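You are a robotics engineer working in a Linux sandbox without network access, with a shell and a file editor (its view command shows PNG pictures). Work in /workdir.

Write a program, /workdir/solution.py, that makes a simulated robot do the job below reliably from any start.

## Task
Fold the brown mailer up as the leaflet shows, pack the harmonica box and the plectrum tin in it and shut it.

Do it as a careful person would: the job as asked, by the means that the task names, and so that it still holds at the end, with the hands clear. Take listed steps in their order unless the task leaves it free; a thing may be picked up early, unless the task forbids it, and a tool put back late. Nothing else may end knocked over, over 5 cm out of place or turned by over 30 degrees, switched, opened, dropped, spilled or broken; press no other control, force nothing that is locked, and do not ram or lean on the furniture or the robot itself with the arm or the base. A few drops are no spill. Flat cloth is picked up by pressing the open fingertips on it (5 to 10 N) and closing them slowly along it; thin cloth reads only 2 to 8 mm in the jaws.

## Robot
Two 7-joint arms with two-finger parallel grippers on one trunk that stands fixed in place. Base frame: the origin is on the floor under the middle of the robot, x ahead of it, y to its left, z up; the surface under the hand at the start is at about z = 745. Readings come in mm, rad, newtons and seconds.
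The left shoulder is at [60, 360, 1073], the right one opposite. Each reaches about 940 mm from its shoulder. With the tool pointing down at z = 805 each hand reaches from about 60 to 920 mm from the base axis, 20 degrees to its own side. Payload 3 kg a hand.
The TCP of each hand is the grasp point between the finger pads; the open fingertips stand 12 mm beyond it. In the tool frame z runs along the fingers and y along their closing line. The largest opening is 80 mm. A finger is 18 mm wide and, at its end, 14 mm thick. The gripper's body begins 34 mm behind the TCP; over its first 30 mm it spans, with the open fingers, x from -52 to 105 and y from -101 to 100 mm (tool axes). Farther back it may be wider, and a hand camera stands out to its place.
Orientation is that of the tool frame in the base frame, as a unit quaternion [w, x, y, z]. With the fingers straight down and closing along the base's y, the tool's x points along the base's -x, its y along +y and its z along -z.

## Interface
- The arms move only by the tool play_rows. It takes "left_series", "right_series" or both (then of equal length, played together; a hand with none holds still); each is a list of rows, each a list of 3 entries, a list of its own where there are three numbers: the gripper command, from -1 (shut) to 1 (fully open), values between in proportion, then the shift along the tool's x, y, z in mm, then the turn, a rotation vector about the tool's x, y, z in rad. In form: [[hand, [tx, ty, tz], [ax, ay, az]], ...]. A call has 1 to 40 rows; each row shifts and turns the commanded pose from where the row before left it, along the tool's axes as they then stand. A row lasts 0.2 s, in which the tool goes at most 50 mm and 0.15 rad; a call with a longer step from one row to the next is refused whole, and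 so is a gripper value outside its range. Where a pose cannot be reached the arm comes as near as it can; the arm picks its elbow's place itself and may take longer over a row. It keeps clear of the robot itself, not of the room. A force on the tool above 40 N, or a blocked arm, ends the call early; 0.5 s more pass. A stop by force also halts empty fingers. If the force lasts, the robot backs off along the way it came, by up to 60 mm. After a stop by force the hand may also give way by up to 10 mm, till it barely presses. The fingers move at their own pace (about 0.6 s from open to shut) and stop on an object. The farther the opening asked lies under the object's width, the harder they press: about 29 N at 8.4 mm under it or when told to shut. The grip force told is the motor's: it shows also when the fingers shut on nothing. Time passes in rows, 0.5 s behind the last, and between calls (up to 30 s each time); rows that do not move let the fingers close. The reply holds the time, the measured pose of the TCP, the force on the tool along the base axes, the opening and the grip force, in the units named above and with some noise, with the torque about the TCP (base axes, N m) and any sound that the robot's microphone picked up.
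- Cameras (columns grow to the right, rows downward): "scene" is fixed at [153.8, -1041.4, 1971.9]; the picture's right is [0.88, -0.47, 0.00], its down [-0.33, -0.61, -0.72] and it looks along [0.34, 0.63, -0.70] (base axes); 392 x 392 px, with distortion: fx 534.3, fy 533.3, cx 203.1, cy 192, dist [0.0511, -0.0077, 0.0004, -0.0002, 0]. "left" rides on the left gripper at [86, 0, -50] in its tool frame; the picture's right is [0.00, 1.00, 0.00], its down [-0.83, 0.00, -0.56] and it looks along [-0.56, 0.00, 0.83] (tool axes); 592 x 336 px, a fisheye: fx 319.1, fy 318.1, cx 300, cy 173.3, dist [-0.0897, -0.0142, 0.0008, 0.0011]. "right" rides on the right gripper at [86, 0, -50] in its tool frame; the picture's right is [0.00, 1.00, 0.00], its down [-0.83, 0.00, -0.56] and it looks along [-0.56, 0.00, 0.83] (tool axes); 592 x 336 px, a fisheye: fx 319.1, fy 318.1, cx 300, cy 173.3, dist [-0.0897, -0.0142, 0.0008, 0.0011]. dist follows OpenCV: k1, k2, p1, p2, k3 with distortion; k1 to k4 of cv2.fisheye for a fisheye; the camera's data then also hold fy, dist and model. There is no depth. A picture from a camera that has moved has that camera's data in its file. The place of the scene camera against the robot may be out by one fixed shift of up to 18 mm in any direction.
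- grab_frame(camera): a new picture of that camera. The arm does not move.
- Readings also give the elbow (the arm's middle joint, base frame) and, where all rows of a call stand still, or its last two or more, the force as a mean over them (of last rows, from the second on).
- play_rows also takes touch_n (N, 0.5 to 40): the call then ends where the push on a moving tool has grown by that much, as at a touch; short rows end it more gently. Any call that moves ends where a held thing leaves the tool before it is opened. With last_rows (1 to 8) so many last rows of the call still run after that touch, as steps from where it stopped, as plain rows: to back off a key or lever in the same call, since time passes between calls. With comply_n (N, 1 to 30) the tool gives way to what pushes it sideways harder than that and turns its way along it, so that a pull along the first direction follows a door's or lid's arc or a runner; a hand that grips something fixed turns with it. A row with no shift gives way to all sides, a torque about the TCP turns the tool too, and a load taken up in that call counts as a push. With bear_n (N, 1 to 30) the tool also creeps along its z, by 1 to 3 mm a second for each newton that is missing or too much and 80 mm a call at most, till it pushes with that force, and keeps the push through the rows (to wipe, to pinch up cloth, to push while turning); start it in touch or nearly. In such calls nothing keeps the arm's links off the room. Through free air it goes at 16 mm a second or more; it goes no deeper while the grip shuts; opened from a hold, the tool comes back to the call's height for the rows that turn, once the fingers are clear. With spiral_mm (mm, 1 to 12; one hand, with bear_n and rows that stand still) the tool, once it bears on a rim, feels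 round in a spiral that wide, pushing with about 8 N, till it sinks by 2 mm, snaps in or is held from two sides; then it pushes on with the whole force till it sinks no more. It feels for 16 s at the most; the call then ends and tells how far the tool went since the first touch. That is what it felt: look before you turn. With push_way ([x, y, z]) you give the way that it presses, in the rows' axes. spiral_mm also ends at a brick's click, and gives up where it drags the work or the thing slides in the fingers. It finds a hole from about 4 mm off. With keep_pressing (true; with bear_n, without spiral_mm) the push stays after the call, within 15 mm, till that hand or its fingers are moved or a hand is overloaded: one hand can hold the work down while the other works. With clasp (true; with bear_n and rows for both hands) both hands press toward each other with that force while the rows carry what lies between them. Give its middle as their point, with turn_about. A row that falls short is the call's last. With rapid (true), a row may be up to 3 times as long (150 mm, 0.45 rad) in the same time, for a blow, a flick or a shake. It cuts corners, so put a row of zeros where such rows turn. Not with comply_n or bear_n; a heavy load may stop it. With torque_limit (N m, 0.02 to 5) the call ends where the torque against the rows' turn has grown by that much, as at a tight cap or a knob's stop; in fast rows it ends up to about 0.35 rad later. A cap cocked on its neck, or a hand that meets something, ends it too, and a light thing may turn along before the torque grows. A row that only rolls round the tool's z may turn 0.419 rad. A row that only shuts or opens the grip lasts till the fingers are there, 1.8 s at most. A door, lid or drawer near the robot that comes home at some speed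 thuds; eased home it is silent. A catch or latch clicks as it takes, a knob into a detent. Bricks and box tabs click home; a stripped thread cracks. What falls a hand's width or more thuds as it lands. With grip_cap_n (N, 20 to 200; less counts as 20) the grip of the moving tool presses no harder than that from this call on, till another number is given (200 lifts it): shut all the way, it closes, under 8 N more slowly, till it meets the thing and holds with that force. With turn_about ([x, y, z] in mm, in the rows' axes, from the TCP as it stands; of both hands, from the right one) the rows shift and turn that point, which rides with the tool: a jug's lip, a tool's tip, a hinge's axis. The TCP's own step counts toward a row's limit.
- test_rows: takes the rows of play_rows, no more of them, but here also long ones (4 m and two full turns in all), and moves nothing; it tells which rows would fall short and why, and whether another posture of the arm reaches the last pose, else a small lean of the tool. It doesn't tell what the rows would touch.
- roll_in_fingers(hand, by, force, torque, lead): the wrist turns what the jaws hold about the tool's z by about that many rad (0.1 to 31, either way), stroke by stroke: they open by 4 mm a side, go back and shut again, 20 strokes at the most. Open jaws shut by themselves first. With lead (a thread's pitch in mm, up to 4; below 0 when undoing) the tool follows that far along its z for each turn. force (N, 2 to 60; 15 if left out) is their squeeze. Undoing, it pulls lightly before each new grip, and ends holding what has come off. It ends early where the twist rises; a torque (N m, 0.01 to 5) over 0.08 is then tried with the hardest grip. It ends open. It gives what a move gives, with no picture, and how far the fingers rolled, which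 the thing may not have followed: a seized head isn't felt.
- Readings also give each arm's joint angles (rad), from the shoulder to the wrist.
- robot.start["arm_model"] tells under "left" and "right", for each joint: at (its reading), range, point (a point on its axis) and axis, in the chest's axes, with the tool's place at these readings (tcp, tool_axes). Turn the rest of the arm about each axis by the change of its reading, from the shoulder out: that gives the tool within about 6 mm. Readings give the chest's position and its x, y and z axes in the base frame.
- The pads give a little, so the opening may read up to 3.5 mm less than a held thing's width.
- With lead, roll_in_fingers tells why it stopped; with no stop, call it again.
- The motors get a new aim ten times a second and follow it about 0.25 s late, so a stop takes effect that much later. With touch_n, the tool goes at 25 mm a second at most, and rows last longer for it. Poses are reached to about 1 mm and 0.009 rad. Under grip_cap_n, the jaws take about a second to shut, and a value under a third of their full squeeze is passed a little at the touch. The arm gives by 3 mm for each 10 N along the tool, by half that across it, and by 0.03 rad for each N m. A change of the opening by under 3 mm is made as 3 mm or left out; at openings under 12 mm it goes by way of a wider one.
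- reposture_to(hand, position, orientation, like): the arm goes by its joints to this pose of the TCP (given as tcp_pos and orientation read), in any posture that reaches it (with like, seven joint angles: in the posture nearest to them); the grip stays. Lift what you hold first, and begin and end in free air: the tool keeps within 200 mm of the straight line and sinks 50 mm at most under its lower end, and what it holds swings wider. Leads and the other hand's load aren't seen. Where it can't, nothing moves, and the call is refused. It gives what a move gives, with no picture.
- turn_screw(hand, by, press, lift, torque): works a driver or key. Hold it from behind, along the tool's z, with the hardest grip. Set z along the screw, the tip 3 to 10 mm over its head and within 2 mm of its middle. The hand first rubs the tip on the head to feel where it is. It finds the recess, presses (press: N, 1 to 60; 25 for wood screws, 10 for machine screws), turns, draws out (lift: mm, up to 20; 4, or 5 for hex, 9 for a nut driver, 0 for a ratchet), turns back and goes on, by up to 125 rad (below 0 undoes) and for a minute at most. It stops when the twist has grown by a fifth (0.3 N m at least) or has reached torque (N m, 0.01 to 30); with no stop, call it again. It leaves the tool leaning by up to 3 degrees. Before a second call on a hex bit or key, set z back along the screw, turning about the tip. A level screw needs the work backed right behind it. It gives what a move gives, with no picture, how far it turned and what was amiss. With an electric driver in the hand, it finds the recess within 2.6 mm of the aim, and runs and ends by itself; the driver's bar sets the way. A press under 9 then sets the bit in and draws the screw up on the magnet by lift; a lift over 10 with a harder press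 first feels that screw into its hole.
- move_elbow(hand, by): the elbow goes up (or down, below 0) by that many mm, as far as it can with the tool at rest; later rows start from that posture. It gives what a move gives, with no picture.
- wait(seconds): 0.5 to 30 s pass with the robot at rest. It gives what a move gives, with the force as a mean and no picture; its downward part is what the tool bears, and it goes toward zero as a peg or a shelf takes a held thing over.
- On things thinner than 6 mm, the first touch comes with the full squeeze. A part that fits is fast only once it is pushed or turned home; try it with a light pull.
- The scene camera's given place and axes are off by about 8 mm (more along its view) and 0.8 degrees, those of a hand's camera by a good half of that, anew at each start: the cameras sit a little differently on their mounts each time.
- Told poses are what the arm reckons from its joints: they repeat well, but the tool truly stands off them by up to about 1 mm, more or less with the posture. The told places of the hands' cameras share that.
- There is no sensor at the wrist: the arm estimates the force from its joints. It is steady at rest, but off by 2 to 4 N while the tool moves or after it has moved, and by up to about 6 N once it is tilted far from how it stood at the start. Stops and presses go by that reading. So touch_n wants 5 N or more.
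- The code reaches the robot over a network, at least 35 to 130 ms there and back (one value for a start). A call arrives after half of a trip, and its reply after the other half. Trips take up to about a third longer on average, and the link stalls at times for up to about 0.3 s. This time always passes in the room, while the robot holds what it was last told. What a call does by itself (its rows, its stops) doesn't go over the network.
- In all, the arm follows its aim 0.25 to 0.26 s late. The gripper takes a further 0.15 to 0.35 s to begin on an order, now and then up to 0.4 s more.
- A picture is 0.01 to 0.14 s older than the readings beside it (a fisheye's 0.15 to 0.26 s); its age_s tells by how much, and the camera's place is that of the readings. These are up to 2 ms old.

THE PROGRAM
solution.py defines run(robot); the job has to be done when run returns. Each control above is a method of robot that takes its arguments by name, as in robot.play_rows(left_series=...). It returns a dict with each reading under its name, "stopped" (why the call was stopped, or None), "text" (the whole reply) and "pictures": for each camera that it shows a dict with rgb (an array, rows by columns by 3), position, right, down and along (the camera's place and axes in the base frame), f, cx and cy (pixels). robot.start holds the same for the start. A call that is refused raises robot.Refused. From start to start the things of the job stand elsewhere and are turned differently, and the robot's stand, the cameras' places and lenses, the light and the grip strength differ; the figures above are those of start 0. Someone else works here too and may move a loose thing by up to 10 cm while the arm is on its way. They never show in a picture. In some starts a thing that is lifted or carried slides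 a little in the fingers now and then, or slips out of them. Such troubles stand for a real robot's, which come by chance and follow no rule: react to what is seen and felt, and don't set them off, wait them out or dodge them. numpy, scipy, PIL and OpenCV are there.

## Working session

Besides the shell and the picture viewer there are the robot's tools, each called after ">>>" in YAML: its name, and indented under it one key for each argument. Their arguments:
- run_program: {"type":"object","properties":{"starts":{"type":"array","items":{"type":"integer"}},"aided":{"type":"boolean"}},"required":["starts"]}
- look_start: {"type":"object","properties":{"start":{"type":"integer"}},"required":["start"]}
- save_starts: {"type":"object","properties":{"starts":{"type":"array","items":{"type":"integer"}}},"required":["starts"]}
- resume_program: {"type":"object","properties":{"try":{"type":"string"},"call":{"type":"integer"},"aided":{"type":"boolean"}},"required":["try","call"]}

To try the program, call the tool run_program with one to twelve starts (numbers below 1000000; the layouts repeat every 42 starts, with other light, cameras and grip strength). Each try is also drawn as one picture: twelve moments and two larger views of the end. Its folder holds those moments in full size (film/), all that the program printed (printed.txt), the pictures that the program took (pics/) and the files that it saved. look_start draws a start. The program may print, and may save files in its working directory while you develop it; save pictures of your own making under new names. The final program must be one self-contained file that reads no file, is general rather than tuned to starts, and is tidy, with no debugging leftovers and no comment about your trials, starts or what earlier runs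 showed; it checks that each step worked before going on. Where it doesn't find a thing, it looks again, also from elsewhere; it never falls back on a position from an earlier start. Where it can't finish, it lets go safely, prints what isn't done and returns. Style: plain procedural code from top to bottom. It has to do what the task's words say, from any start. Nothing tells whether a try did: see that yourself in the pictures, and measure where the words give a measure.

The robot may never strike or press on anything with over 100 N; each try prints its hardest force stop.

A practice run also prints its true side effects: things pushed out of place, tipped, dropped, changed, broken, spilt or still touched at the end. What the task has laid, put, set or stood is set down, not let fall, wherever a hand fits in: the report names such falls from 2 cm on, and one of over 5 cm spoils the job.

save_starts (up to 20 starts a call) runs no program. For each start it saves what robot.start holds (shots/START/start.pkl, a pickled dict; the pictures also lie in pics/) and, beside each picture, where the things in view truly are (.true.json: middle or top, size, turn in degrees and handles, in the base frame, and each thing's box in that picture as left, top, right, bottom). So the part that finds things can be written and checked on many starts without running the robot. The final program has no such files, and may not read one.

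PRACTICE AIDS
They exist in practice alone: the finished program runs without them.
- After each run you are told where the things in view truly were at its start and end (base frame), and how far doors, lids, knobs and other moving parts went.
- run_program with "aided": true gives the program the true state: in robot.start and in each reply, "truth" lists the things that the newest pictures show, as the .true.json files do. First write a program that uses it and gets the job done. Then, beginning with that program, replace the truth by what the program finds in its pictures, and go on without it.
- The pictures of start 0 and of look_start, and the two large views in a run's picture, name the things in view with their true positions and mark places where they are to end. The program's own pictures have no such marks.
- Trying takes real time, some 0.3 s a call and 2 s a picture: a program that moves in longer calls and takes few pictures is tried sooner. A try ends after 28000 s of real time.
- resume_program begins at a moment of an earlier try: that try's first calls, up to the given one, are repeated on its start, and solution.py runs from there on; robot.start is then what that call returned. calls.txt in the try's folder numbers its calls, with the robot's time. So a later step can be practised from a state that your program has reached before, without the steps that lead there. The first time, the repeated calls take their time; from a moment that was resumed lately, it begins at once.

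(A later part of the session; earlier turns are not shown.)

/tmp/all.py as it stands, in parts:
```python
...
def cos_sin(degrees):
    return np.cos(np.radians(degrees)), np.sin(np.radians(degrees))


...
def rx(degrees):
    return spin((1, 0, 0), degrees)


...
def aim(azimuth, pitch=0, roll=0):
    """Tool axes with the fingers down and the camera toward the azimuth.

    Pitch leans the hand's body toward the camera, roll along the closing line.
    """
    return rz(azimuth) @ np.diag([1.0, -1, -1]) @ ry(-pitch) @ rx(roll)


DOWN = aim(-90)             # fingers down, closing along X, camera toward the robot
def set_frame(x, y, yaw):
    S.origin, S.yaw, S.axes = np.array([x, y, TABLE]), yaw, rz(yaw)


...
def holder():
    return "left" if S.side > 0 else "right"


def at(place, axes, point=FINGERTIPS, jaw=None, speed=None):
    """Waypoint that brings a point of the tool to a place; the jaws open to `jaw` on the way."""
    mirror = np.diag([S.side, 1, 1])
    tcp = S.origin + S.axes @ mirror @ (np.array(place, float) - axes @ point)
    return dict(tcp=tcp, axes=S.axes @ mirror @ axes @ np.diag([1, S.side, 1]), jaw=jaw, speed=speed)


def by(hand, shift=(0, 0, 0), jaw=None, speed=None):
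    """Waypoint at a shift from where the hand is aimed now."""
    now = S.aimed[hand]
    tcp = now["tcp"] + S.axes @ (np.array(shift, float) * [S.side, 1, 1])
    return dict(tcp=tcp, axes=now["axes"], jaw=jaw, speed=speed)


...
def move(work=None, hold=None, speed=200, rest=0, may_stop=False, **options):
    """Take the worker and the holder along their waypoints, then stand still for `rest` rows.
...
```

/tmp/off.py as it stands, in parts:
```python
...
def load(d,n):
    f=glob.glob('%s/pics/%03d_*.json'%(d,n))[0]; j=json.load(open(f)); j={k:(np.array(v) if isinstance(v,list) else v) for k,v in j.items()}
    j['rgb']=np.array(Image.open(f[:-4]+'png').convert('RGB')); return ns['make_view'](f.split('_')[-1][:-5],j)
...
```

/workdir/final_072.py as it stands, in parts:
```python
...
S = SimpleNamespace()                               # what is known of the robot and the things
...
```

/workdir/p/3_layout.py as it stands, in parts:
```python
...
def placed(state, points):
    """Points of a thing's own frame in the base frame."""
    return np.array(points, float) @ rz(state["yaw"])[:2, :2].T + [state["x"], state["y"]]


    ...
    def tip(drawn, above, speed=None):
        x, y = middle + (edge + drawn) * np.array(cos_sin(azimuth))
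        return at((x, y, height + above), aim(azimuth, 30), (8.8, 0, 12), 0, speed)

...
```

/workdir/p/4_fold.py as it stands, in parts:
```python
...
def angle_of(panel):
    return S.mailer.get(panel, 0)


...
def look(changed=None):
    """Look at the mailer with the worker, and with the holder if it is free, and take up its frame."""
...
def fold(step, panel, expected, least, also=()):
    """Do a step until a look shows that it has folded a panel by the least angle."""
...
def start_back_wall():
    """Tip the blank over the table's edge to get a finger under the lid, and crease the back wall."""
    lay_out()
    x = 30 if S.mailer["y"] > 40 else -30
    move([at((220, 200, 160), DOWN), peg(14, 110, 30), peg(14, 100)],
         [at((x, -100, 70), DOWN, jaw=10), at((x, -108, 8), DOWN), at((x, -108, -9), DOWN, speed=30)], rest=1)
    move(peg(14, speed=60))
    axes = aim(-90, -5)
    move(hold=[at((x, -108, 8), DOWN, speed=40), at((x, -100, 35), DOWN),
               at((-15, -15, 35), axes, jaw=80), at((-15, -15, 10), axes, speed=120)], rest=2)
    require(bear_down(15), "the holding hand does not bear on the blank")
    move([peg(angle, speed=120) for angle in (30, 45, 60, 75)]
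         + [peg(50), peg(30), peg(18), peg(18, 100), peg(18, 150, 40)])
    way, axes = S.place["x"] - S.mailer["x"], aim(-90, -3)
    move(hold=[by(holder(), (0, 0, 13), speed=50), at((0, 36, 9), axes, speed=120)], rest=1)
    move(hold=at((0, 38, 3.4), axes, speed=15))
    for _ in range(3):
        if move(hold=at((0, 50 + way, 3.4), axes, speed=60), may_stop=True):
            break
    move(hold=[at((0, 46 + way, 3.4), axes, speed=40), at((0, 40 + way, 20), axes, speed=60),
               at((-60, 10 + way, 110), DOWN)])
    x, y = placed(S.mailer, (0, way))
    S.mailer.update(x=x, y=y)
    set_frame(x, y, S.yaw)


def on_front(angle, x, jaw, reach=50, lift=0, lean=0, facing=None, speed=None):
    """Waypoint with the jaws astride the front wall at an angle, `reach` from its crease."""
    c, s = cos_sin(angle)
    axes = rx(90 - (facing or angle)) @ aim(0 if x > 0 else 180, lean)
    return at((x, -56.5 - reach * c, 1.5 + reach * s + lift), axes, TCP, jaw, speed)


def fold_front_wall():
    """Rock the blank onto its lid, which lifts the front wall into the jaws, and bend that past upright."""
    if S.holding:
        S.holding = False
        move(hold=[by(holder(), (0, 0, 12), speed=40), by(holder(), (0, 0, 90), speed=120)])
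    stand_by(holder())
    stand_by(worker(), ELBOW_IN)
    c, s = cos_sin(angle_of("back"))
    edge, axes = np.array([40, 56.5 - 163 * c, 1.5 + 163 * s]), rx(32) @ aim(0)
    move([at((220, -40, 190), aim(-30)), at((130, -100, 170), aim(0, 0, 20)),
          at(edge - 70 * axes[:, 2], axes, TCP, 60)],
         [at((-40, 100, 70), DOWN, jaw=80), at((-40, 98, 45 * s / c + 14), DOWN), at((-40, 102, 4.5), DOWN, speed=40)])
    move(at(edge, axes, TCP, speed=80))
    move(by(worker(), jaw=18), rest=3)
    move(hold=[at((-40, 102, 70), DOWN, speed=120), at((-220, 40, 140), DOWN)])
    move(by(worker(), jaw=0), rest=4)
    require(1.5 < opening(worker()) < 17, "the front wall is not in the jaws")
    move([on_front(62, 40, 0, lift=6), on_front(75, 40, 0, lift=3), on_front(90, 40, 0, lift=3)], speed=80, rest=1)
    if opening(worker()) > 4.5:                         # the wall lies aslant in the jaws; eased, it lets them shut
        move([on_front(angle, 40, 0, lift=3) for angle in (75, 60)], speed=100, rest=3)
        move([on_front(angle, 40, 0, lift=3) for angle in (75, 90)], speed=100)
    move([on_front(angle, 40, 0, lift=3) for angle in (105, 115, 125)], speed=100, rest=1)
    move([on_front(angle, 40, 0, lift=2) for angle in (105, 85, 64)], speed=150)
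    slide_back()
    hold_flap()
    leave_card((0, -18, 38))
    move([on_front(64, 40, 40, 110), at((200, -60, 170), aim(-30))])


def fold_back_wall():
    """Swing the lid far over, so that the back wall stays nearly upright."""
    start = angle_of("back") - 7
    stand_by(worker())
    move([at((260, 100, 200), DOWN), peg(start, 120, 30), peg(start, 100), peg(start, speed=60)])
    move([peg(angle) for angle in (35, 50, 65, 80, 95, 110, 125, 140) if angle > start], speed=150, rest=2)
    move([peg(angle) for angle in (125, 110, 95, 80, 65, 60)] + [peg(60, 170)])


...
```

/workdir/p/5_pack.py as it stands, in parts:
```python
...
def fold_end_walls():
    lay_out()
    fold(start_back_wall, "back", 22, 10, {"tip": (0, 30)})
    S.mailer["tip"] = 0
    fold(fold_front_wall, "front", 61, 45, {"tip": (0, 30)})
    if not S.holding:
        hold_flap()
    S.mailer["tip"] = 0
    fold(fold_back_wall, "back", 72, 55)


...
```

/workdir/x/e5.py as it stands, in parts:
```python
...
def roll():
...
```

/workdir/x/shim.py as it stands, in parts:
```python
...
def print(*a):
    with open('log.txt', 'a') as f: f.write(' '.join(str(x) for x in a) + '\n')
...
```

View /tmp/w.png

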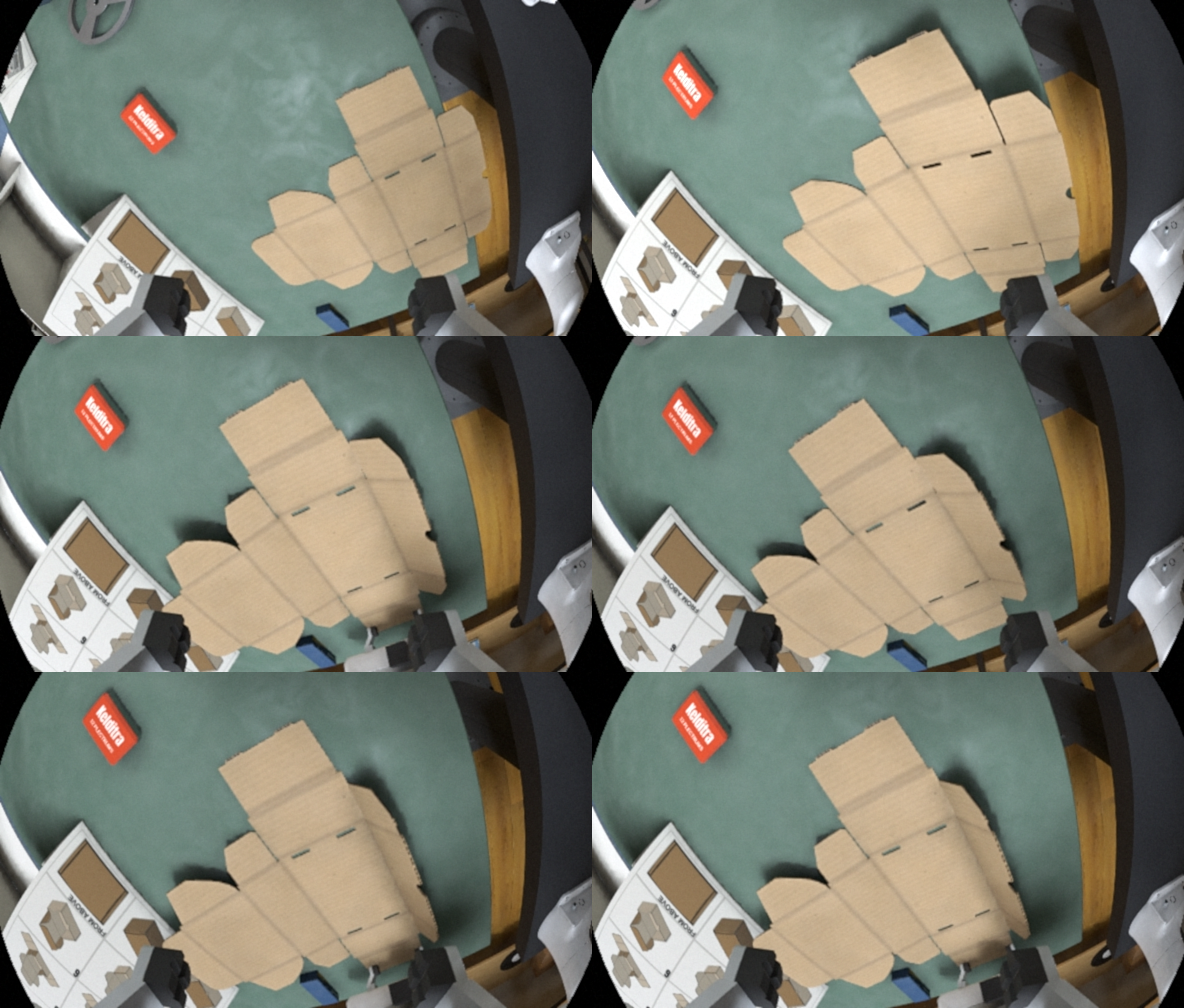

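```bash
cd /workdir && cat > /tmp/sh.py <<'E'
import pickle,glob,sys,numpy as np
from scipy.spatial.transform import Rotation as Rot
for d in sorted(sum((glob.glob('/workdir/runs/%s_*'%a) for a in sys.argv[1:]),[])):
    try: rec=pickle.load(open(d+'/rec.pkl','rb'))
    except Exception: continue
    out=[];seen=False;bear=None
    for e in rec:
        if 'back wall' not in e['T']: continue
        m=e['T']['brown mailer']; r=e['r']; Q=Rot.from_euler('z',m['yaw'],degrees=True).as_matrix(); O=np.array([*m['centre'][:2],745])
        R=Rot.from_quat(np.roll(r['left_orientation'],-1)).as_matrix(); tip=Q.T@(np.array(r['left_tcp_pos'])+12*R[:,2]-O); F=Q.T@r['left_wrist_force']
        B=e['T']['back wall']['now']
        if B>15 and not seen: seen=True; bear='bear z%.1f F%.0f'%(tip[2],F[2]); x0=m['centre'][0]
        if seen and tip[1]>25:
            out.append('(%.0f,%.1f F%.0f,%.0f t%.0f dx%.0f B%.0f)'%(tip[1],tip[2],F[1],F[2],m['tilt'],m['centre'][0]-x0,B))
            if tip[2]>50: break
    print(d[-12:],bear,' '.join(out[1:]))
E
python3 /tmp/sh.py 063 066 068 071
```

```text
063_start423 bear z3.5 F18 (40,3.8 F-3,2 t0 dx0 B25) (48,3.8 F-5,3 t1 dx106 B23) (96,4.0 F-3,-2 t23 dx110 B23) (96,4.1 F-2,-2 t23 dx110 B23) (98,4.1 F-2,-2 t19 dx108 B20) (37,139.2 F-0,-3 t19 dx108 B20)
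063_start442 bear z3.6 F15 (41,3.5 F-0,2 t0 dx0 B24) (46,3.4 F-1,2 t0 dx18 B24) (96,4.0 F1,1 t23 dx21 B23) (96,3.9 F1,1 t23 dx21 B23) (96,4.0 F1,1 t22 dx21 B22) (35,139.3 F-0,-3 t22 dx21 B22)
063_start444 bear z4.0 F15 (41,3.8 F-2,4 t0 dx0 B24) (48,3.7 F-2,4 t0 dx16 B24) (97,4.0 F0,1 t23 dx20 B23) (97,4.3 F0,1 t23 dx20 B23) (98,4.3 F0,1 t20 dx19 B20) (36,139.4 F0,-1 t20 dx19 B20)
063_start445 bear z3.4 F17 (38,3.4 F-0,4 t0 dx0 B25) (47,3.4 F-3,6 t0 dx26 B24) (95,4.1 F-2,3 t23 dx30 B23) (95,4.2 F-0,1 t23 dx30 B23) (96,4.1 F-0,1 t21 dx29 B22) (36,139.7 F-1,1 t21 dx29 B22)
063_start447 bear z3.6 F18 (39,3.7 F-2,1 t0 dx0 B24) (48,3.8 F-2,3 t2 dx26 B24) (96,3.5 F-0,2 t23 dx31 B23) (96,3.9 F-0,2 t23 dx31 B23) (98,3.8 F-1,2 t20 dx29 B20) (36,139.8 F-2,0 t20 dx29 B20)
063_start449 bear z3.8 F15 (41,3.8 F-2,4 t0 dx0 B24) (47,3.8 F-2,4 t0 dx18 B23) (97,3.8 F-2,0 t23 dx22 B23) (97,3.9 F-1,0 t23 dx22 B23) (98,4.0 F-2,-0 t20 dx21 B20) (37,140.1 F0,0 t20 dx21 B20)
063_start450 bear z3.9 F15 (42,3.6 F0,2 t0 dx0 B24) (48,4.2 F-3,3 t4 dx106 B22) (97,3.8 F0,-1 t23 dx111 B22) (96,4.1 F0,-1 t23 dx111 B22) (98,4.1 F0,-1 t20 dx109 B20) (38,139.1 F-1,-1 t20 dx109 B20)
063_start451 bear z3.5 F14 (41,3.6 F0,0 t0 dx0 B25) (47,3.5 F-1,3 t0 dx17 B24) (98,4.1 F1,1 t24 dx22 B23) (98,4.2 F0,1 t24 dx22 B23) (100,4.2 F0,1 t21 dx20 B22) (39,139.4 F1,0 t21 dx20 B22)
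063_start452 bear z3.4 F18 (41,3.5 F0,0 t0 dx0 B24) (48,3.8 F-1,0 t0 dx27 B24) (95,4.4 F-1,1 t23 dx33 B23) (95,4.6 F-1,1 t23 dx33 B23) (97,4.5 F-1,1 t22 dx31 B22) (36,140.3 F-1,1 t22 dx31 B22)
063_start453 bear z3.6 F14 (40,4.3 F-2,-1 t0 dx0 B24) (51,4.7 F-1,-1 t7 dx22 B23) (96,4.0 F0,-1 t24 dx27 B23) (96,4.1 F0,-1 t24 dx27 B23) (97,4.1 F0,-1 t22 dx26 B23) (37,139.7 F-0,-0 t22 dx26 B23)
063_start454 bear z3.8 F14 (42,4.2 F-0,0 t0 dx0 B24) (49,4.7 F-0,0 t0 dx76 B24) (96,4.5 F-1,1 t23 dx81 B23) (96,4.7 F-0,0 t23 dx81 B23) (97,4.7 F-1,0 t22 dx80 B23) (36,140.3 F0,-0 t22 dx80 B23)
063_start461 bear z4.0 F15 (39,4.1 F-2,7 t0 dx1 B24) (47,3.9 F-4,8 t0 dx114 B23) (95,4.2 F0,1 t23 dx118 B23) (95,4.3 F0,1 t23 dx118 B23) (96,4.3 F0,1 t22 dx117 B22) (35,139.6 F-0,2 t22 dx117 B22)
066_start423 bear z3.9 F16 (42,3.9 F-2,0 t0 dx-1 B24) (49,4.1 F-3,3 t4 dx106 B23) (96,3.9 F1,0 t23 dx111 B23) (96,3.9 F0,-0 t23 dx111 B23) (98,3.9 F0,-0 t20 dx109 B20) (38,139.8 F0,-2 t20 dx109 B20)
066_start431 bear z3.1 F19 (40,3.4 F-0,2 t0 dx0 B25) (48,3.1 F-1,0 t0 dx76 B23) (96,3.9 F0,2 t24 dx81 B23) (96,3.6 F1,1 t24 dx81 B23) (97,3.6 F1,1 t22 dx80 B22) (34,139.5 F0,-0 t22 dx80 B22)
066_start434 bear z4.1 F14 (40,4.3 F-1,2 t0 dx0 B24) (48,4.2 F-2,2 t0 dx71 B23) (49,4.0 F-2,3 t0 dx75 B23) (96,4.2 F-1,-1 t23 dx80 B22) (96,4.1 F-1,-1 t23 dx80 B22) (97,4.1 F-1,-1 t20 dx79 B20) (35,139.0 F-2,0 t20 dx79 B20)
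066_start439 bear z4.2 F16 (42,4.4 F1,2 t0 dx0 B24) (48,4.2 F-1,3 t0 dx17 B24) (98,4.4 F1,1 t23 dx21 B23) (98,4.4 F1,1 t23 dx21 B23) (99,4.4 F1,1 t22 dx20 B21) (40,139.8 F1,0 t22 dx20 B21)
066_start440 bear z3.9 F14 (41,3.7 F-0,3 t0 dx0 B25) (50,4.5 F-0,3 t6 dx23 B23) (98,3.8 F0,-1 t23 dx27 B23) (98,3.9 F-0,-1 t23 dx27 B23) (99,3.9 F-0,-1 t21 dx26 B22) (38,140.0 F1,0 t21 dx26 B22)
066_start442 bear z3.4 F16 (41,3.4 F-0,2 t0 dx0 B24) (47,3.5 F-2,2 t0 dx17 B24) (97,4.1 F1,1 t23 dx21 B23) (96,4.1 F1,1 t23 dx21 B23) (97,4.2 F1,1 t21 dx20 B22) (37,139.7 F1,-2 t21 dx20 B22)
066_start448 bear z3.5 F18 (43,3.6 F0,2 t0 dx0 B24) (48,3.3 F-2,3 t0 dx27 B23) (97,4.5 F0,1 t22 dx32 B22) (97,4.4 F-1,1 t22 dx32 B22) (97,4.4 F-1,1 t22 dx32 B22) (37,139.5 F-1,0 t22 dx31 B22)
066_start455 bear z3.5 F15 (41,3.6 F-2,2 t0 dx0 B24) (48,3.5 F-2,4 t0 dx28 B24) (96,4.9 F-2,1 t24 dx33 B23) (96,4.8 F-2,-0 t24 dx33 B23) (98,4.8 F-2,-0 t21 dx31 B22) (39,140.2 F-1,-0 t21 dx31 B22)
066_start456 bear z3.8 F11 (40,4.4 F1,0 t0 dx0 B24) (50,5.0 F-2,0 t1 dx14 B24) (98,3.5 F-0,1 t23 dx19 B23) (98,4.2 F0,0 t23 dx19 B23) (99,4.2 F0,0 t21 dx18 B21) (36,139.9 F0,-0 t21 dx18 B21)
066_start457 bear z3.6 F13 (41,3.6 F-4,2 t0 dx0 B24) (48,3.7 F-3,5 t0 dx27 B24) (96,3.8 F-3,-1 t23 dx32 B23) (96,4.0 F-3,-1 t23 dx32 B23) (97,4.0 F-3,-1 t22 dx31 B22) (35,139.5 F-3,-1 t22 dx31 B22)
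066_start458 bear z3.9 F15 (40,4.2 F0,1 t0 dx0 B25) (48,4.1 F-1,6 t0 dx76 B23) (95,4.0 F1,-2 t23 dx80 B23) (95,4.0 F1,-1 t23 dx80 B23) (96,4.0 F1,-1 t20 dx79 B20) (34,139.3 F0,-2 t20 dx79 B20)
066_start460 bear z3.6 F15 (41,3.7 F-1,1 t0 dx0 B24) (48,3.7 F-0,2 t0 dx16 B24) (96,4.3 F2,-2 t24 dx21 B23) (96,3.9 F2,-2 t24 dx21 B23) (97,3.9 F2,-1 t20 dx19 B20) (38,139.2 F1,-2 t20 dx19 B20)
068_start462 bear z3.8 F15 (40,3.8 F-2,6 t0 dx0 B24) (46,3.8 F-1,4 t0 dx18 B24) (97,4.7 F-0,1 t23 dx22 B23) (97,4.1 F0,1 t23 dx22 B23) (98,4.1 F1,1 t22 dx21 B22) (35,140.2 F-1,-0 t22 dx21 B22)
068_start463 bear z3.7 F15 (43,3.8 F-3,3 t0 dx0 B24) (48,3.6 F-4,5 t0 dx78 B23) (99,3.9 F-2,2 t23 dx82 B22) (99,3.9 F-2,2 t23 dx82 B22) (100,4.0 F-2,2 t19 dx81 B20) (37,139.9 F-0,1 t19 dx81 B20)
068_start464 bear z3.8 F16 (40,3.7 F-1,3 t0 dx0 B24) (47,3.7 F-3,4 t0 dx17 B23) (97,3.9 F-1,1 t23 dx22 B23) (96,4.1 F-1,1 t23 dx22 B23) (98,4.1 F-1,1 t20 dx20 B20) (36,140.3 F-1,1 t20 dx20 B20)
068_start466 bear z3.0 F15 (41,3.6 F-1,-0 t0 dx0 B24) (48,3.0 F0,-2 t0 dx27 B24) (96,3.3 F-0,-1 t23 dx32 B23) (96,3.6 F-0,-0 t23 dx32 B23) (98,3.6 F-0,-0 t20 dx30 B20) (36,139.2 F0,-2 t20 dx30 B20)
068_start467 bear z3.9 F16 (41,4.3 F-0,4 t0 dx0 B24) (47,4.2 F-5,3 t0 dx77 B23) (97,4.0 F-2,0 t23 dx81 B22) (97,4.1 F-2,-0 t23 dx81 B22) (97,4.0 F-2,-0 t22 dx81 B21) (33,139.9 F-1,-1 t22 dx81 B21)
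068_start468 bear z3.9 F-0 (41,3.6 F-4,6 t0 dx1 B23) (48,3.6 F-4,5 t0 dx28 B22) (97,3.5 F-1,1 t23 dx32 B22) (97,3.5 F-1,1 t23 dx32 B22) (99,3.6 F-1,1 t18 dx30 B18) (35,139.8 F-0,-2 t18 dx30 B18)
068_start469 bear z3.9 F15 (41,4.1 F-1,2 t0 dx0 B24) (47,4.2 F-0,1 t0 dx22 B24) (47,4.0 F-0,3 t0 dx27 B24) (96,4.4 F0,2 t23 dx31 B23) (96,4.7 F0,2 t23 dx31 B23) (97,4.7 F0,2 t22 dx30 B22) (34,140.0 F1,-0 t22 dx30 B22)
068_start470 bear z3.7 F14 (41,3.6 F-0,2 t0 dx0 B24) (51,4.6 F-2,3 t7 dx26 B22) (97,3.4 F-1,1 t22 dx29 B22) (97,3.6 F-1,1 t22 dx29 B22) (98,3.6 F-1,1 t19 dx28 B20) (35,140.4 F2,-0 t19 dx28 B20)
068_start471 bear z3.3 F16 (42,4.6 F1,1 t0 dx0 B24) (51,4.3 F-1,1 t7 dx23 B22) (97,3.7 F1,0 t22 dx27 B22) (97,4.4 F0,1 t22 dx27 B22) (98,4.4 F0,1 t19 dx26 B20) (34,139.4 F2,2 t19 dx26 B20)
068_start472 bear z3.5 F17 (40,3.4 F-2,-0 t0 dx0 B24) (49,4.2 F-0,0 t0 dx25 B24) (96,4.5 F-2,1 t24 dx31 B23) (96,4.5 F-1,1 t24 dx31 B23) (98,4.5 F-1,1 t20 dx29 B21) (35,140.1 F-1,-2 t20 dx29 B21)
068_start474 bear z3.4 F15 (40,3.2 F-2,2 t0 dx0 B24) (48,3.1 F-3,4 t0 dx26 B24) (97,4.6 F-1,2 t24 dx31 B23) (97,4.6 F-1,2 t24 dx31 B23) (98,4.5 F-1,2 t20 dx30 B21) (36,139.9 F-1,-0 t20 dx30 B21)
068_start475 bear z4.0 F14 (41,4.3 F-0,4 t0 dx0 B24) (46,4.2 F1,1 t0 dx39 B22) (49,4.1 F-2,3 t2 dx75 B22) (98,4.2 F-0,0 t22 dx80 B22) (98,4.1 F-0,0 t22 dx80 B22) (99,4.1 F-1,0 t19 dx79 B19) (39,140.1 F0,-1 t19 dx79 B19)
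071_start476 bear z3.7 F17 (41,3.5 F-0,4 t0 dx0 B24) (48,3.4 F-2,5 t1 dx77 B23) (96,4.6 F-0,-1 t23 dx82 B23) (96,4.8 F0,-1 t23 dx82 B23) (98,4.8 F0,-1 t19 dx80 B20) (36,139.6 F1,0 t19 dx80 B20)
071_start477 bear z4.1 F16 (40,4.9 F3,-1 t0 dx0 B24) (50,5.3 F2,1 t0 dx74 B24) (96,4.2 F1,-1 t23 dx79 B23) (97,4.3 F1,-1 t23 dx79 B23) (97,4.3 F1,-1 t21 dx78 B20) (38,139.6 F1,-2 t21 dx78 B20)
071_start478 bear z3.5 F17 (40,3.7 F-3,6 t0 dx0 B24) (48,3.4 F-2,4 t0 dx26 B23) (96,3.7 F-0,1 t23 dx31 B23) (96,4.0 F-1,1 t23 dx31 B23) (98,3.9 F-1,1 t20 dx29 B21) (35,139.6 F0,-1 t20 dx29 B21)
071_start479 bear z3.6 F18 (41,3.8 F1,2 t0 dx0 B24) (47,3.8 F-0,4 t0 dx18 B23) (96,4.1 F1,0 t23 dx22 B23) (96,4.2 F0,0 t23 dx22 B23) (98,4.2 F0,0 t19 dx20 B20) (37,139.9 F0,1 t19 dx20 B20)
071_start480 bear z3.7 F16 (40,4.5 F-1,3 t0 dx0 B24) (49,4.5 F0,2 t0 dx25 B24) (95,4.1 F-2,0 t24 dx31 B23) (95,4.1 F-2,0 t24 dx31 B23) (97,4.2 F-2,0 t21 dx29 B22) (34,139.3 F-1,2 t21 dx29 B22)
071_start483 bear z3.2 F17 (41,3.3 F1,4 t0 dx-1 B24) (46,3.5 F2,3 t0 dx4 B22) (49,4.0 F1,2 t5 dx104 B22) (97,3.4 F0,2 t22 dx107 B22) (97,3.8 F0,2 t22 dx107 B22) (98,3.8 F0,2 t20 dx106 B21) (35,139.9 F2,0 t20 dx106 B21)
071_start485 bear z3.6 F18 (41,4.2 F-1,2 t0 dx0 B24) (50,4.4 F-2,2 t3 dx25 B24) (96,4.3 F-0,2 t24 dx30 B23) (96,4.0 F-0,2 t24 dx30 B23) (98,4.0 F-0,2 t20 dx28 B20) (33,139.6 F1,1 t20 dx29 B20)
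071_start488 bear z4.3 F16 (44,4.3 F0,1 t0 dx0 B24) (49,4.7 F-1,3 t3 dx106 B23) (98,4.1 F-0,-1 t22 dx111 B22) (98,4.3 F-1,0 t22 dx111 B22) (99,4.3 F-1,0 t20 dx110 B20) (37,140.4 F1,-1 t20 dx109 B20)
071_start490 bear z3.7 F15 (40,4.1 F-1,-1 t0 dx0 B24) (50,4.5 F-1,2 t6 dx25 B22) (96,4.4 F-1,0 t22 dx30 B22) (96,4.2 F-0,0 t22 dx30 B22) (98,4.2 F-0,0 t19 dx28 B20) (36,139.3 F-0,0 t19 dx28 B20)
071_start501 bear z3.8 F14 (41,3.6 F-1,2 t0 dx0 B24) (48,3.7 F-1,2 t0 dx109 B22) (97,4.6 F0,0 t21 dx112 B22) (97,4.2 F-0,-0 t22 dx112 B22) (97,4.1 F-0,-0 t21 dx112 B21) (36,139.6 F0,-3 t20 dx111 B22)
071_start507 bear z4.1 F13 (41,4.1 F-1,4 t0 dx0 B25) (48,4.2 F-1,3 t0 dx107 B23) (97,4.3 F1,0 t23 dx111 B23) (97,4.3 F2,1 t23 dx111 B23) (98,4.4 F2,1 t19 dx110 B19) (38,140.3 F1,-0 t19 dx110 B19)
071_start515 bear z3.8 F2 (43,3.7 F-1,4 t0 dx0 B23) (48,3.8 F-1,4 t0 dx79 B23) (97,4.1 F0,1 t23 dx84 B22) (97,4.3 F-0,1 t23 dx84 B22) (98,4.3 F0,2 t20 dx83 B21) (36,139.4 F0,1 t20 dx83 B21)
```

```bash
cd /workdir && python3 - <<'E'
import numpy as np
ns={}; exec(open('final_072.py').read(),ns); S=ns['S']; S.side=1; ns['set_frame'](0,0,0)
for a in (5,7,9,11,14,16):
    p=ns['peg'](a); C=ns['HAND_CORNERS']@p['axes'].T+p['tcp']-[0,0,745]; i=C[:,2].argmin()
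    pad=np.array([(x,-y,z) for x in(-9,9) for y in (40,53) for z in (12,-10)])@p['axes'].T+p['tcp']-[0,0,745]
    print(a,'lowest',np.round(C[i]),ns['HAND_CORNERS'][i],'pad',np.round(pad[:4],0).tolist())
E
grep -h "fold_front_wall\|start_back_wall" runs/06[3-8]_*/log.txt runs/071_*/log.txt | grep -o "B=[0-9]*" | sort | uniq -c
```

```text
5 lowest [123. 238. -21.] [  22 -100  -34] pad [[54.0, 269.0, 10.0], [73.0, 269.0, 21.0], [60.0, 269.0, -1.0], [80.0, 269.0, 9.0]]
7 lowest [123. 237. -14.] [  22 -100  -34] pad [[54.0, 268.0, 17.0], [73.0, 268.0, 28.0], [60.0, 268.0, 6.0], [80.0, 268.0, 16.0]]
9 lowest [123. 236.  -7.] [  22 -100  -34] pad [[54.0, 267.0, 24.0], [73.0, 267.0, 35.0], [60.0, 267.0, 13.0], [80.0, 267.0, 23.0]]
11 lowest [123. 235.   0.] [  22 -100  -34] pad [[54.0, 266.0, 31.0], [73.0, 266.0, 42.0], [60.0, 266.0, 20.0], [80.0, 266.0, 30.0]]
14 lowest [123. 234.  10.] [  22 -100  -34] pad [[54.0, 265.0, 42.0], [73.0, 265.0, 52.0], [60.0, 265.0, 30.0], [80.0, 265.0, 41.0]]
16 lowest [123. 232.  17.] [  22 -100  -34] pad [[54.0, 263.0, 49.0], [73.0, 263.0, 59.0], [60.0, 263.0, 37.0], [80.0, 263.0, 48.0]]
      8 B=22
     17 B=23
     23 B=24
```

```bash
cd /workdir && python3 - <<'E'
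def sub(f,a,b):
    s=open(f).read(); assert s.count(a)==1,(f,a); open(f,'w').write(s.replace(a,b))
f='p/4_fold.py'
s=open(f).read()
a=s.index('    way, axes = S.place["x"] - S.mailer["x"], aim(-90, -3)'); b=s.index('def on_front(')
s=s[:a]+'''    shove_back([by(holder(), (0, 0, 13), speed=50)])


def shove_back(approach):
    """Set the holder's fingers in the back wall's crease and shove the blank from the table's edge to the work place."""
    way, axes = S.place["x"] - S.mailer["x"], aim(-90, -3)
    move(hold=approach + [at((0, 36, 9), axes, speed=120)], rest=1)
    move(hold=at((0, 38, 3.4), axes, speed=15))
    for _ in range(3):
        if move(hold=at((0, 50 + way, 3.4), axes, speed=60), may_stop=True):
            break
    move(hold=[at((0, 46 + way, 3.4), axes, speed=40), at((0, 40 + way, 20), axes, speed=60),
               at((-60, 10 + way, 110), DOWN)])
    x, y = placed(S.mailer, (0, way))
    S.mailer.update(x=x, y=y)
    set_frame(x, y, S.yaw)


def finish_shove():
    """Fingers can slip over the crease; shove again as long as the blank is seen to lie too near the robot."""
    for _ in range(3):
        if S.mailer["x"] > S.place["x"] - 20:
            return
        shove_back([at((-60, 10, 130), DOWN, jaw=80), at((0, 34, 40), DOWN), at((0, 36, 12), DOWN, speed=40)])
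        look({"tip": (0, 30), "back": (10, 30)})


'''+s[b:]
open(f,'w').write(s)
sub(f,'''    c, s = cos_sin(angle_of("back"))
    edge, axes = np.array([40, 56.5 - 163 * c, 1.5 + 163 * s]), rx(32) @ aim(0)
''','''    rocked = angle_of("back") + angle_of("front")
    (c, s), (wall_c, wall_s) = cos_sin(angle_of("back")), cos_sin(rocked)
    edge = np.array([40, 56.5 - 113 * c - 50 * wall_c, 1.5 + 113 * s + 50 * wall_s])
    axes = rx(90 - max(rocked, 58)) @ aim(0)
''')
sub(f,'''    start = angle_of("back") - 7
''','''    start = max(angle_of("back") - 7, 13)               # any lower, the hand would meet the table
''')
sub('p/5_pack.py','''    fold(start_back_wall, "back", 22, 10, {"tip": (0, 30)})
''','''    fold(start_back_wall, "back", 22, 10, {"tip": (0, 30)})
    finish_shove()
''')
E
grep -h -A1 "start_back_wall" runs/071_*/log.txt | grep seen; python3 - <<'E'
import pickle,glob
for d in sorted(glob.glob('/workdir/runs/071_*')+glob.glob('/workdir/runs/068_*')):
    v=pickle.load(open(d+'/views.pkl','rb')); o=[]
    for i,x in enumerate(v):
        if 'changed' in x and 'front' in x['changed']:
            b=x['belief']; nb=v[i+1]['belief']; p=[y for y in v[:i] if 'changed' in y][-1]
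            o.append('before F look: B%.0f | after: B%.0f true %.0f; F at 1st look true %.1f'%(b['back'],nb['back'],x['truth']['back wall']['now'],p['truth']['front wall']['now'])); break
    print(d[-3:],o)
E
```

```text
      seen ok 0.01 0.0,-1.6,0.0 tip -1/0
      seen ok 0.01 -0.4,-0.3,-0.2 tip -1/0
      seen ok 0.00 -0.5,0.5,0.2 tip -2/0
      seen ok 0.01 -0.9,-1.4,-0.4 tip -2/0
      seen ok 0.00 0.4,-0.4,0.3 tip -1/0
      seen ok 0.02 1.1,-0.6,0.4 tip -1/0
      seen ok 0.00 -0.6,-0.2,0.6 tip -2/0
      seen ok 0.01 1.7,0.9,0.2 tip -1/0
      seen ok 0.01 1.0,-1.4,-0.3 tip -1/0
      seen ok 0.01 0.4,-0.8,0.1 tip -0/0
      seen ok 0.01 -0.7,0.1,-0.4 tip -1/0
      seen ok 0.02 -0.6,-0.3,-0.1 tip -1/0
462 ['before F look: B23 | after: B72 true 22; F at 1st look true 1.2']
463 ['before F look: B21 | after: B72 true 21; F at 1st look true 1.2']
464 ['before F look: B21 | after: B72 true 21; F at 1st look true 1.2']
466 ['before F look: B21 | after: B72 true 22; F at 1st look true 1.2']
467 ['before F look: B23 | after: B72 true 22; F at 1st look true 1.2']
468 ['before F look: B20 | after: B72 true 20; F at 1st look true 1.2']
469 ['before F look: B23 | after: B72 true 22; F at 1st look true 1.2']
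470 ['before F look: B20 | after: B72 true 21; F at 1st look true 1.1']
471 ['before F look: B20 | after: B72 true 22; F at 1st look true 1.2']
472 ['before F look: B22 | after: B72 true 22; F at 1st look true 1.2']
474 ['before F look: B21 | after: B72 true 22; F at 1st look true 1.3']
475 ['before F look: B21 | after: B72 true 21; F at 1st look true 1.0']
476 ['before F look: B21 | after: B72 true 21; F at 1st look true 1.2']
477 ['before F look: B22 | after: B72 true 22; F at 1st look true 1.2']
478 ['before F look: B21 | after: B72 true 22; F at 1st look true 1.2']
479 ['before F look: B21 | after: B72 true 21; F at 1st look true 1.2']
480 ['before F look: B22 | after: B72 true 22; F at 1st look true 1.2']
483 ['before F look: B21 | after: B72 true 22; F at 1st look true 0.9']
485 ['before F look: B21 | after: B72 true 22; F at 1st look true 1.2']
488 ['before F look: B21 | after: B72 true 21; F at 1st look true 1.2']
490 ['before F look: B21 | after: B72 true 21; F at 1st look true 1.2']
501 ['before F look: B22 | after: B72 true 22; F at 1st look true 1.2']
507 ['before F look: B21 | after: B72 true 21; F at 1st look true 1.1']
515 ['before F look: B22 | after: B72 true 21; F at 1st look true 1.2']
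```

```bash
cd /workdir && cat mk && wc -l p/*.py && diff <(cat p_070/4_fold.py) p/4_fold.py | head -150; diff p_070/3_layout.py p/3_layout.py | head -100
```

```text
#!/usr/bin/env python3
"""mk [final] [truth] [last=N] [resume=RUN:STEP] [verbose=f,g] [extra=file]: build solution.py"""
import sys,glob,pickle,base64,zlib,ast
o=dict((a.split('=')+[1])[:2] for a in sys.argv[1:])
src=''.join(open(f).read() for f in sorted(glob.glob('/workdir/p/[0-9]_*.py')))
if 'final' not in o:
    res=None
    if 'resume' in o:
        r,s=o['resume'].split(':'); d=glob.glob('/workdir/runs/*%s*'%r)[-1]; st=pickle.load(open(d+'/states.pkl','rb'))[int(s)]
        print('resume',d.split('/')[-1],'call',st['calls']); res=base64.b64encode(zlib.compress(pickle.dumps(st)))
    src+='\nUSE_TRUTH=%r; LAST=%d; VERBOSE=%r; RESUME=%r\n'%('truth' in o,int(o.get('last',99)),str(o.get('verbose','')).split(',') if 'verbose' in o else [],res)
    if 'extra' in o: src+=open(o['extra']).read()
    src+=open('/workdir/x/shim.py').read()
ast.parse(src); open('/workdir/solution.py','w').write(src)
  327 p/1_base.py
  334 p/2_sight.py
  361 p/3_layout.py
  477 p/4_fold.py
  180 p/5_pack.py
 1679 total
112a113,117
>     shove_back([by(holder(), (0, 0, 13), speed=50)])
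> 
> 
> def shove_back(approach):
>     """Set the holder's fingers in the back wall's crease and shove the blank from the table's edge to the work place."""
114c119
<     move(hold=[by(holder(), (0, 0, 13), speed=50), at((0, 36, 9), axes, speed=120)], rest=1)
---
>     move(hold=approach + [at((0, 36, 9), axes, speed=120)], rest=1)
119c124,125
<     move(hold=[at((0, 46 + way, 3.4), axes, speed=40), at((0, 40 + way, 20), axes, speed=60), at((-60, 10 + way, 110), DOWN)])
---
>     move(hold=[at((0, 46 + way, 3.4), axes, speed=40), at((0, 40 + way, 20), axes, speed=60),
>                at((-60, 10 + way, 110), DOWN)])
124a131,139
> def finish_shove():
>     """Fingers can slip over the crease; shove again as long as the blank is seen to lie too near the robot."""
>     for _ in range(3):
>         if S.mailer["x"] > S.place["x"] - 20:
>             return
>         shove_back([at((-60, 10, 130), DOWN, jaw=80), at((0, 34, 40), DOWN), at((0, 36, 12), DOWN, speed=40)])
>         look({"tip": (0, 30), "back": (10, 30)})
> 
> 
139,141c154,159
<     c, s = cos_sin(angle_of("back"))
<     edge, axes = np.array([40, 56.5 - 163 * c, 1.5 + 163 * s]), rx(32) @ aim(0)
<     move([at((220, -40, 190), aim(-30)), at((130, -100, 170), aim(0, 0, 20)), at(edge - 70 * axes[:, 2], axes, TCP, 60)],
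---
>     rocked = angle_of("back") + angle_of("front")
>     (c, s), (wall_c, wall_s) = cos_sin(angle_of("back")), cos_sin(rocked)
>     edge = np.array([40, 56.5 - 113 * c - 50 * wall_c, 1.5 + 113 * s + 50 * wall_s])
>     axes = rx(90 - max(rocked, 58)) @ aim(0)
>     move([at((220, -40, 190), aim(-30)), at((130, -100, 170), aim(0, 0, 20)),
>           at(edge - 70 * axes[:, 2], axes, TCP, 60)],
162c180
<     start = angle_of("back") - 7
---
>     start = max(angle_of("back") - 7, 13)               # any lower, the hand would meet the table
269c287
<     """Raise the back wall by the lid and turn the front wall upright; the holder's body then keeps the back ear down."""
---
>     """Raise the back wall by the lid and turn the front wall upright, so that the holder keeps the back ear down."""
280c298,299
<     return at((88 + reach * c + below * s, -4, 1.5 + reach * s - below * c), aim(-90, 9, -30), (0, FINGER, 12), 0, speed)
---
>     return at((88 + reach * c + below * s, -4, 1.5 + reach * s - below * c),
>               aim(-90, 9, -30), (0, FINGER, 12), 0, speed)
318c337,338
<                                           (90, 33, 20), (105, 37, 16), (120, 41, 10), (135, 46, 4, 42))], speed=60, rest=1)
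---
>                                           (90, 33, 20), (105, 37, 16), (120, 41, 10), (135, 46, 4, 42))],
>          speed=60, rest=1)
364c384,385
<     S.mailer.update({near(panel): 90 for panel in ("outer", "top", "inner", "front ear", "back ear")}, front=90, back=88)
---
>     S.mailer.update({near(panel): 90 for panel in ("outer", "top", "inner", "front ear", "back ear")},
>                     front=90, back=88)
388,389c409,410
<     move([behind_wing(*entry) for entry in ((0, 36), (20, 38), (40, 40), (60, 40), (80, 40), (100, 40), (115, 38), (130, 33))],
<          speed=90, rest=1)
---
>     move([behind_wing(*entry) for entry in ((0, 36), (20, 38), (40, 40), (60, 40), (80, 40),
>                                             (100, 40), (115, 38), (130, 33))], speed=90, rest=1)
431c452,453
<                        at((-85.5, -10, 76), axes, lower, speed=40), at((-85.5, -10, 73.5), axes, lower, speed=20)], rest=2)
---
>                        at((-85.5, -10, 76), axes, lower, speed=40), at((-85.5, -10, 73.5), axes, lower, speed=20)],
>                  rest=2)
7d6
< SHOULDER = (60, 360)
67,68c66,67
<     on_table = plan_view(views[2:4], "table", 0, strip)
<     S.edge = np.percentile(strip[on_table.argmax(0), 0, 0][on_table.any(0)], 30) - EDGE_BLUR
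---
>     seen = plan_view(views[2:4], "table", 0, strip)
>     S.edge = np.percentile(strip[seen.argmax(0), 0, 0][seen.any(0)], 30) - EDGE_BLUR
213,214c212,213
<     distance = np.linalg.norm(GRID - [item["x"], item["y"]], axis=2) + ahead
<     return dict(zip("xy", GRID[free][distance[free].argmin()]), yaw=-90) if free.any() else None
---
>     effort = np.linalg.norm(GRID - [item["x"], item["y"]], axis=2) + ahead
>     return dict(zip("xy", GRID[free][effort[free].argmin()]), yaw=-90) if free.any() else None
310c309
<     heights = [height + 1.3 if height > -0.8 else 1.7 for height in felt]      # beyond the table's edge, nothing is felt
---
>     heights = [height + 1.3 if height > -0.8 else 1.7 for height in felt]     # beyond the table's edge, nothing is felt
357c356,357
<                 move_hand(hand, by(hand, (0, 0, max(0, TABLE + 120 - S.aimed[hand]["tcp"][2]))), speed=80, may_stop=True)
---
>                 move_hand(hand, by(hand, (0, 0, max(0, TABLE + 120 - S.aimed[hand]["tcp"][2]))),
>                           speed=80, may_stop=True)
359a360
> 
```

```bash
cd /workdir && cat x/e.py; ls runs | tail -30
```

```text
def survey():
    for x, y, side in ((485, 0, 1), (520, 50, 1), (470, -30, 1), (480, 50, -1), (480, 0, -1)):
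        set_frame(x, y, -90); S.side = side; h = worker()
        move(hold=at((-430, -60, 300), aim(-150)))
        stand_by(h, ELBOW_OUT)
        move([at((60, -56, 140), aim(0)), at((160, -40, 180), aim(-45, 10)), at((260, 0, 170), DOWN), at((190, -30, 250), aim(-30))], rest=1)
        def show(tag): print(tag, '%.1f' % S.reading['time_s'], np.array(S.reading[h + '_joint angles']), np.array(S.reading[h + '_elbow']), np.array(S.reading[h + '_tcp_pos']))
        show('out')
        note(S.robot.move_elbow(hand=h, by=400)); show('elb')
        reposture(h, at((320, -10, 190), DOWN), ELBOW_UP); show('up ')
068_start471
068_start472
068_start474
068_start475
069_start464
070_start475
071_start476
071_start477
071_start478
071_start479
071_start480
071_start483
071_start485
071_start488
071_start490
071_start501
071_start507
071_start515
072_start138269
072_start287626
072_start436543
072_start516698
072_start592697
072_start644976
072_start687387
072_start735977
072_start758038
072_start780946
072_start86242
072_start90635
```

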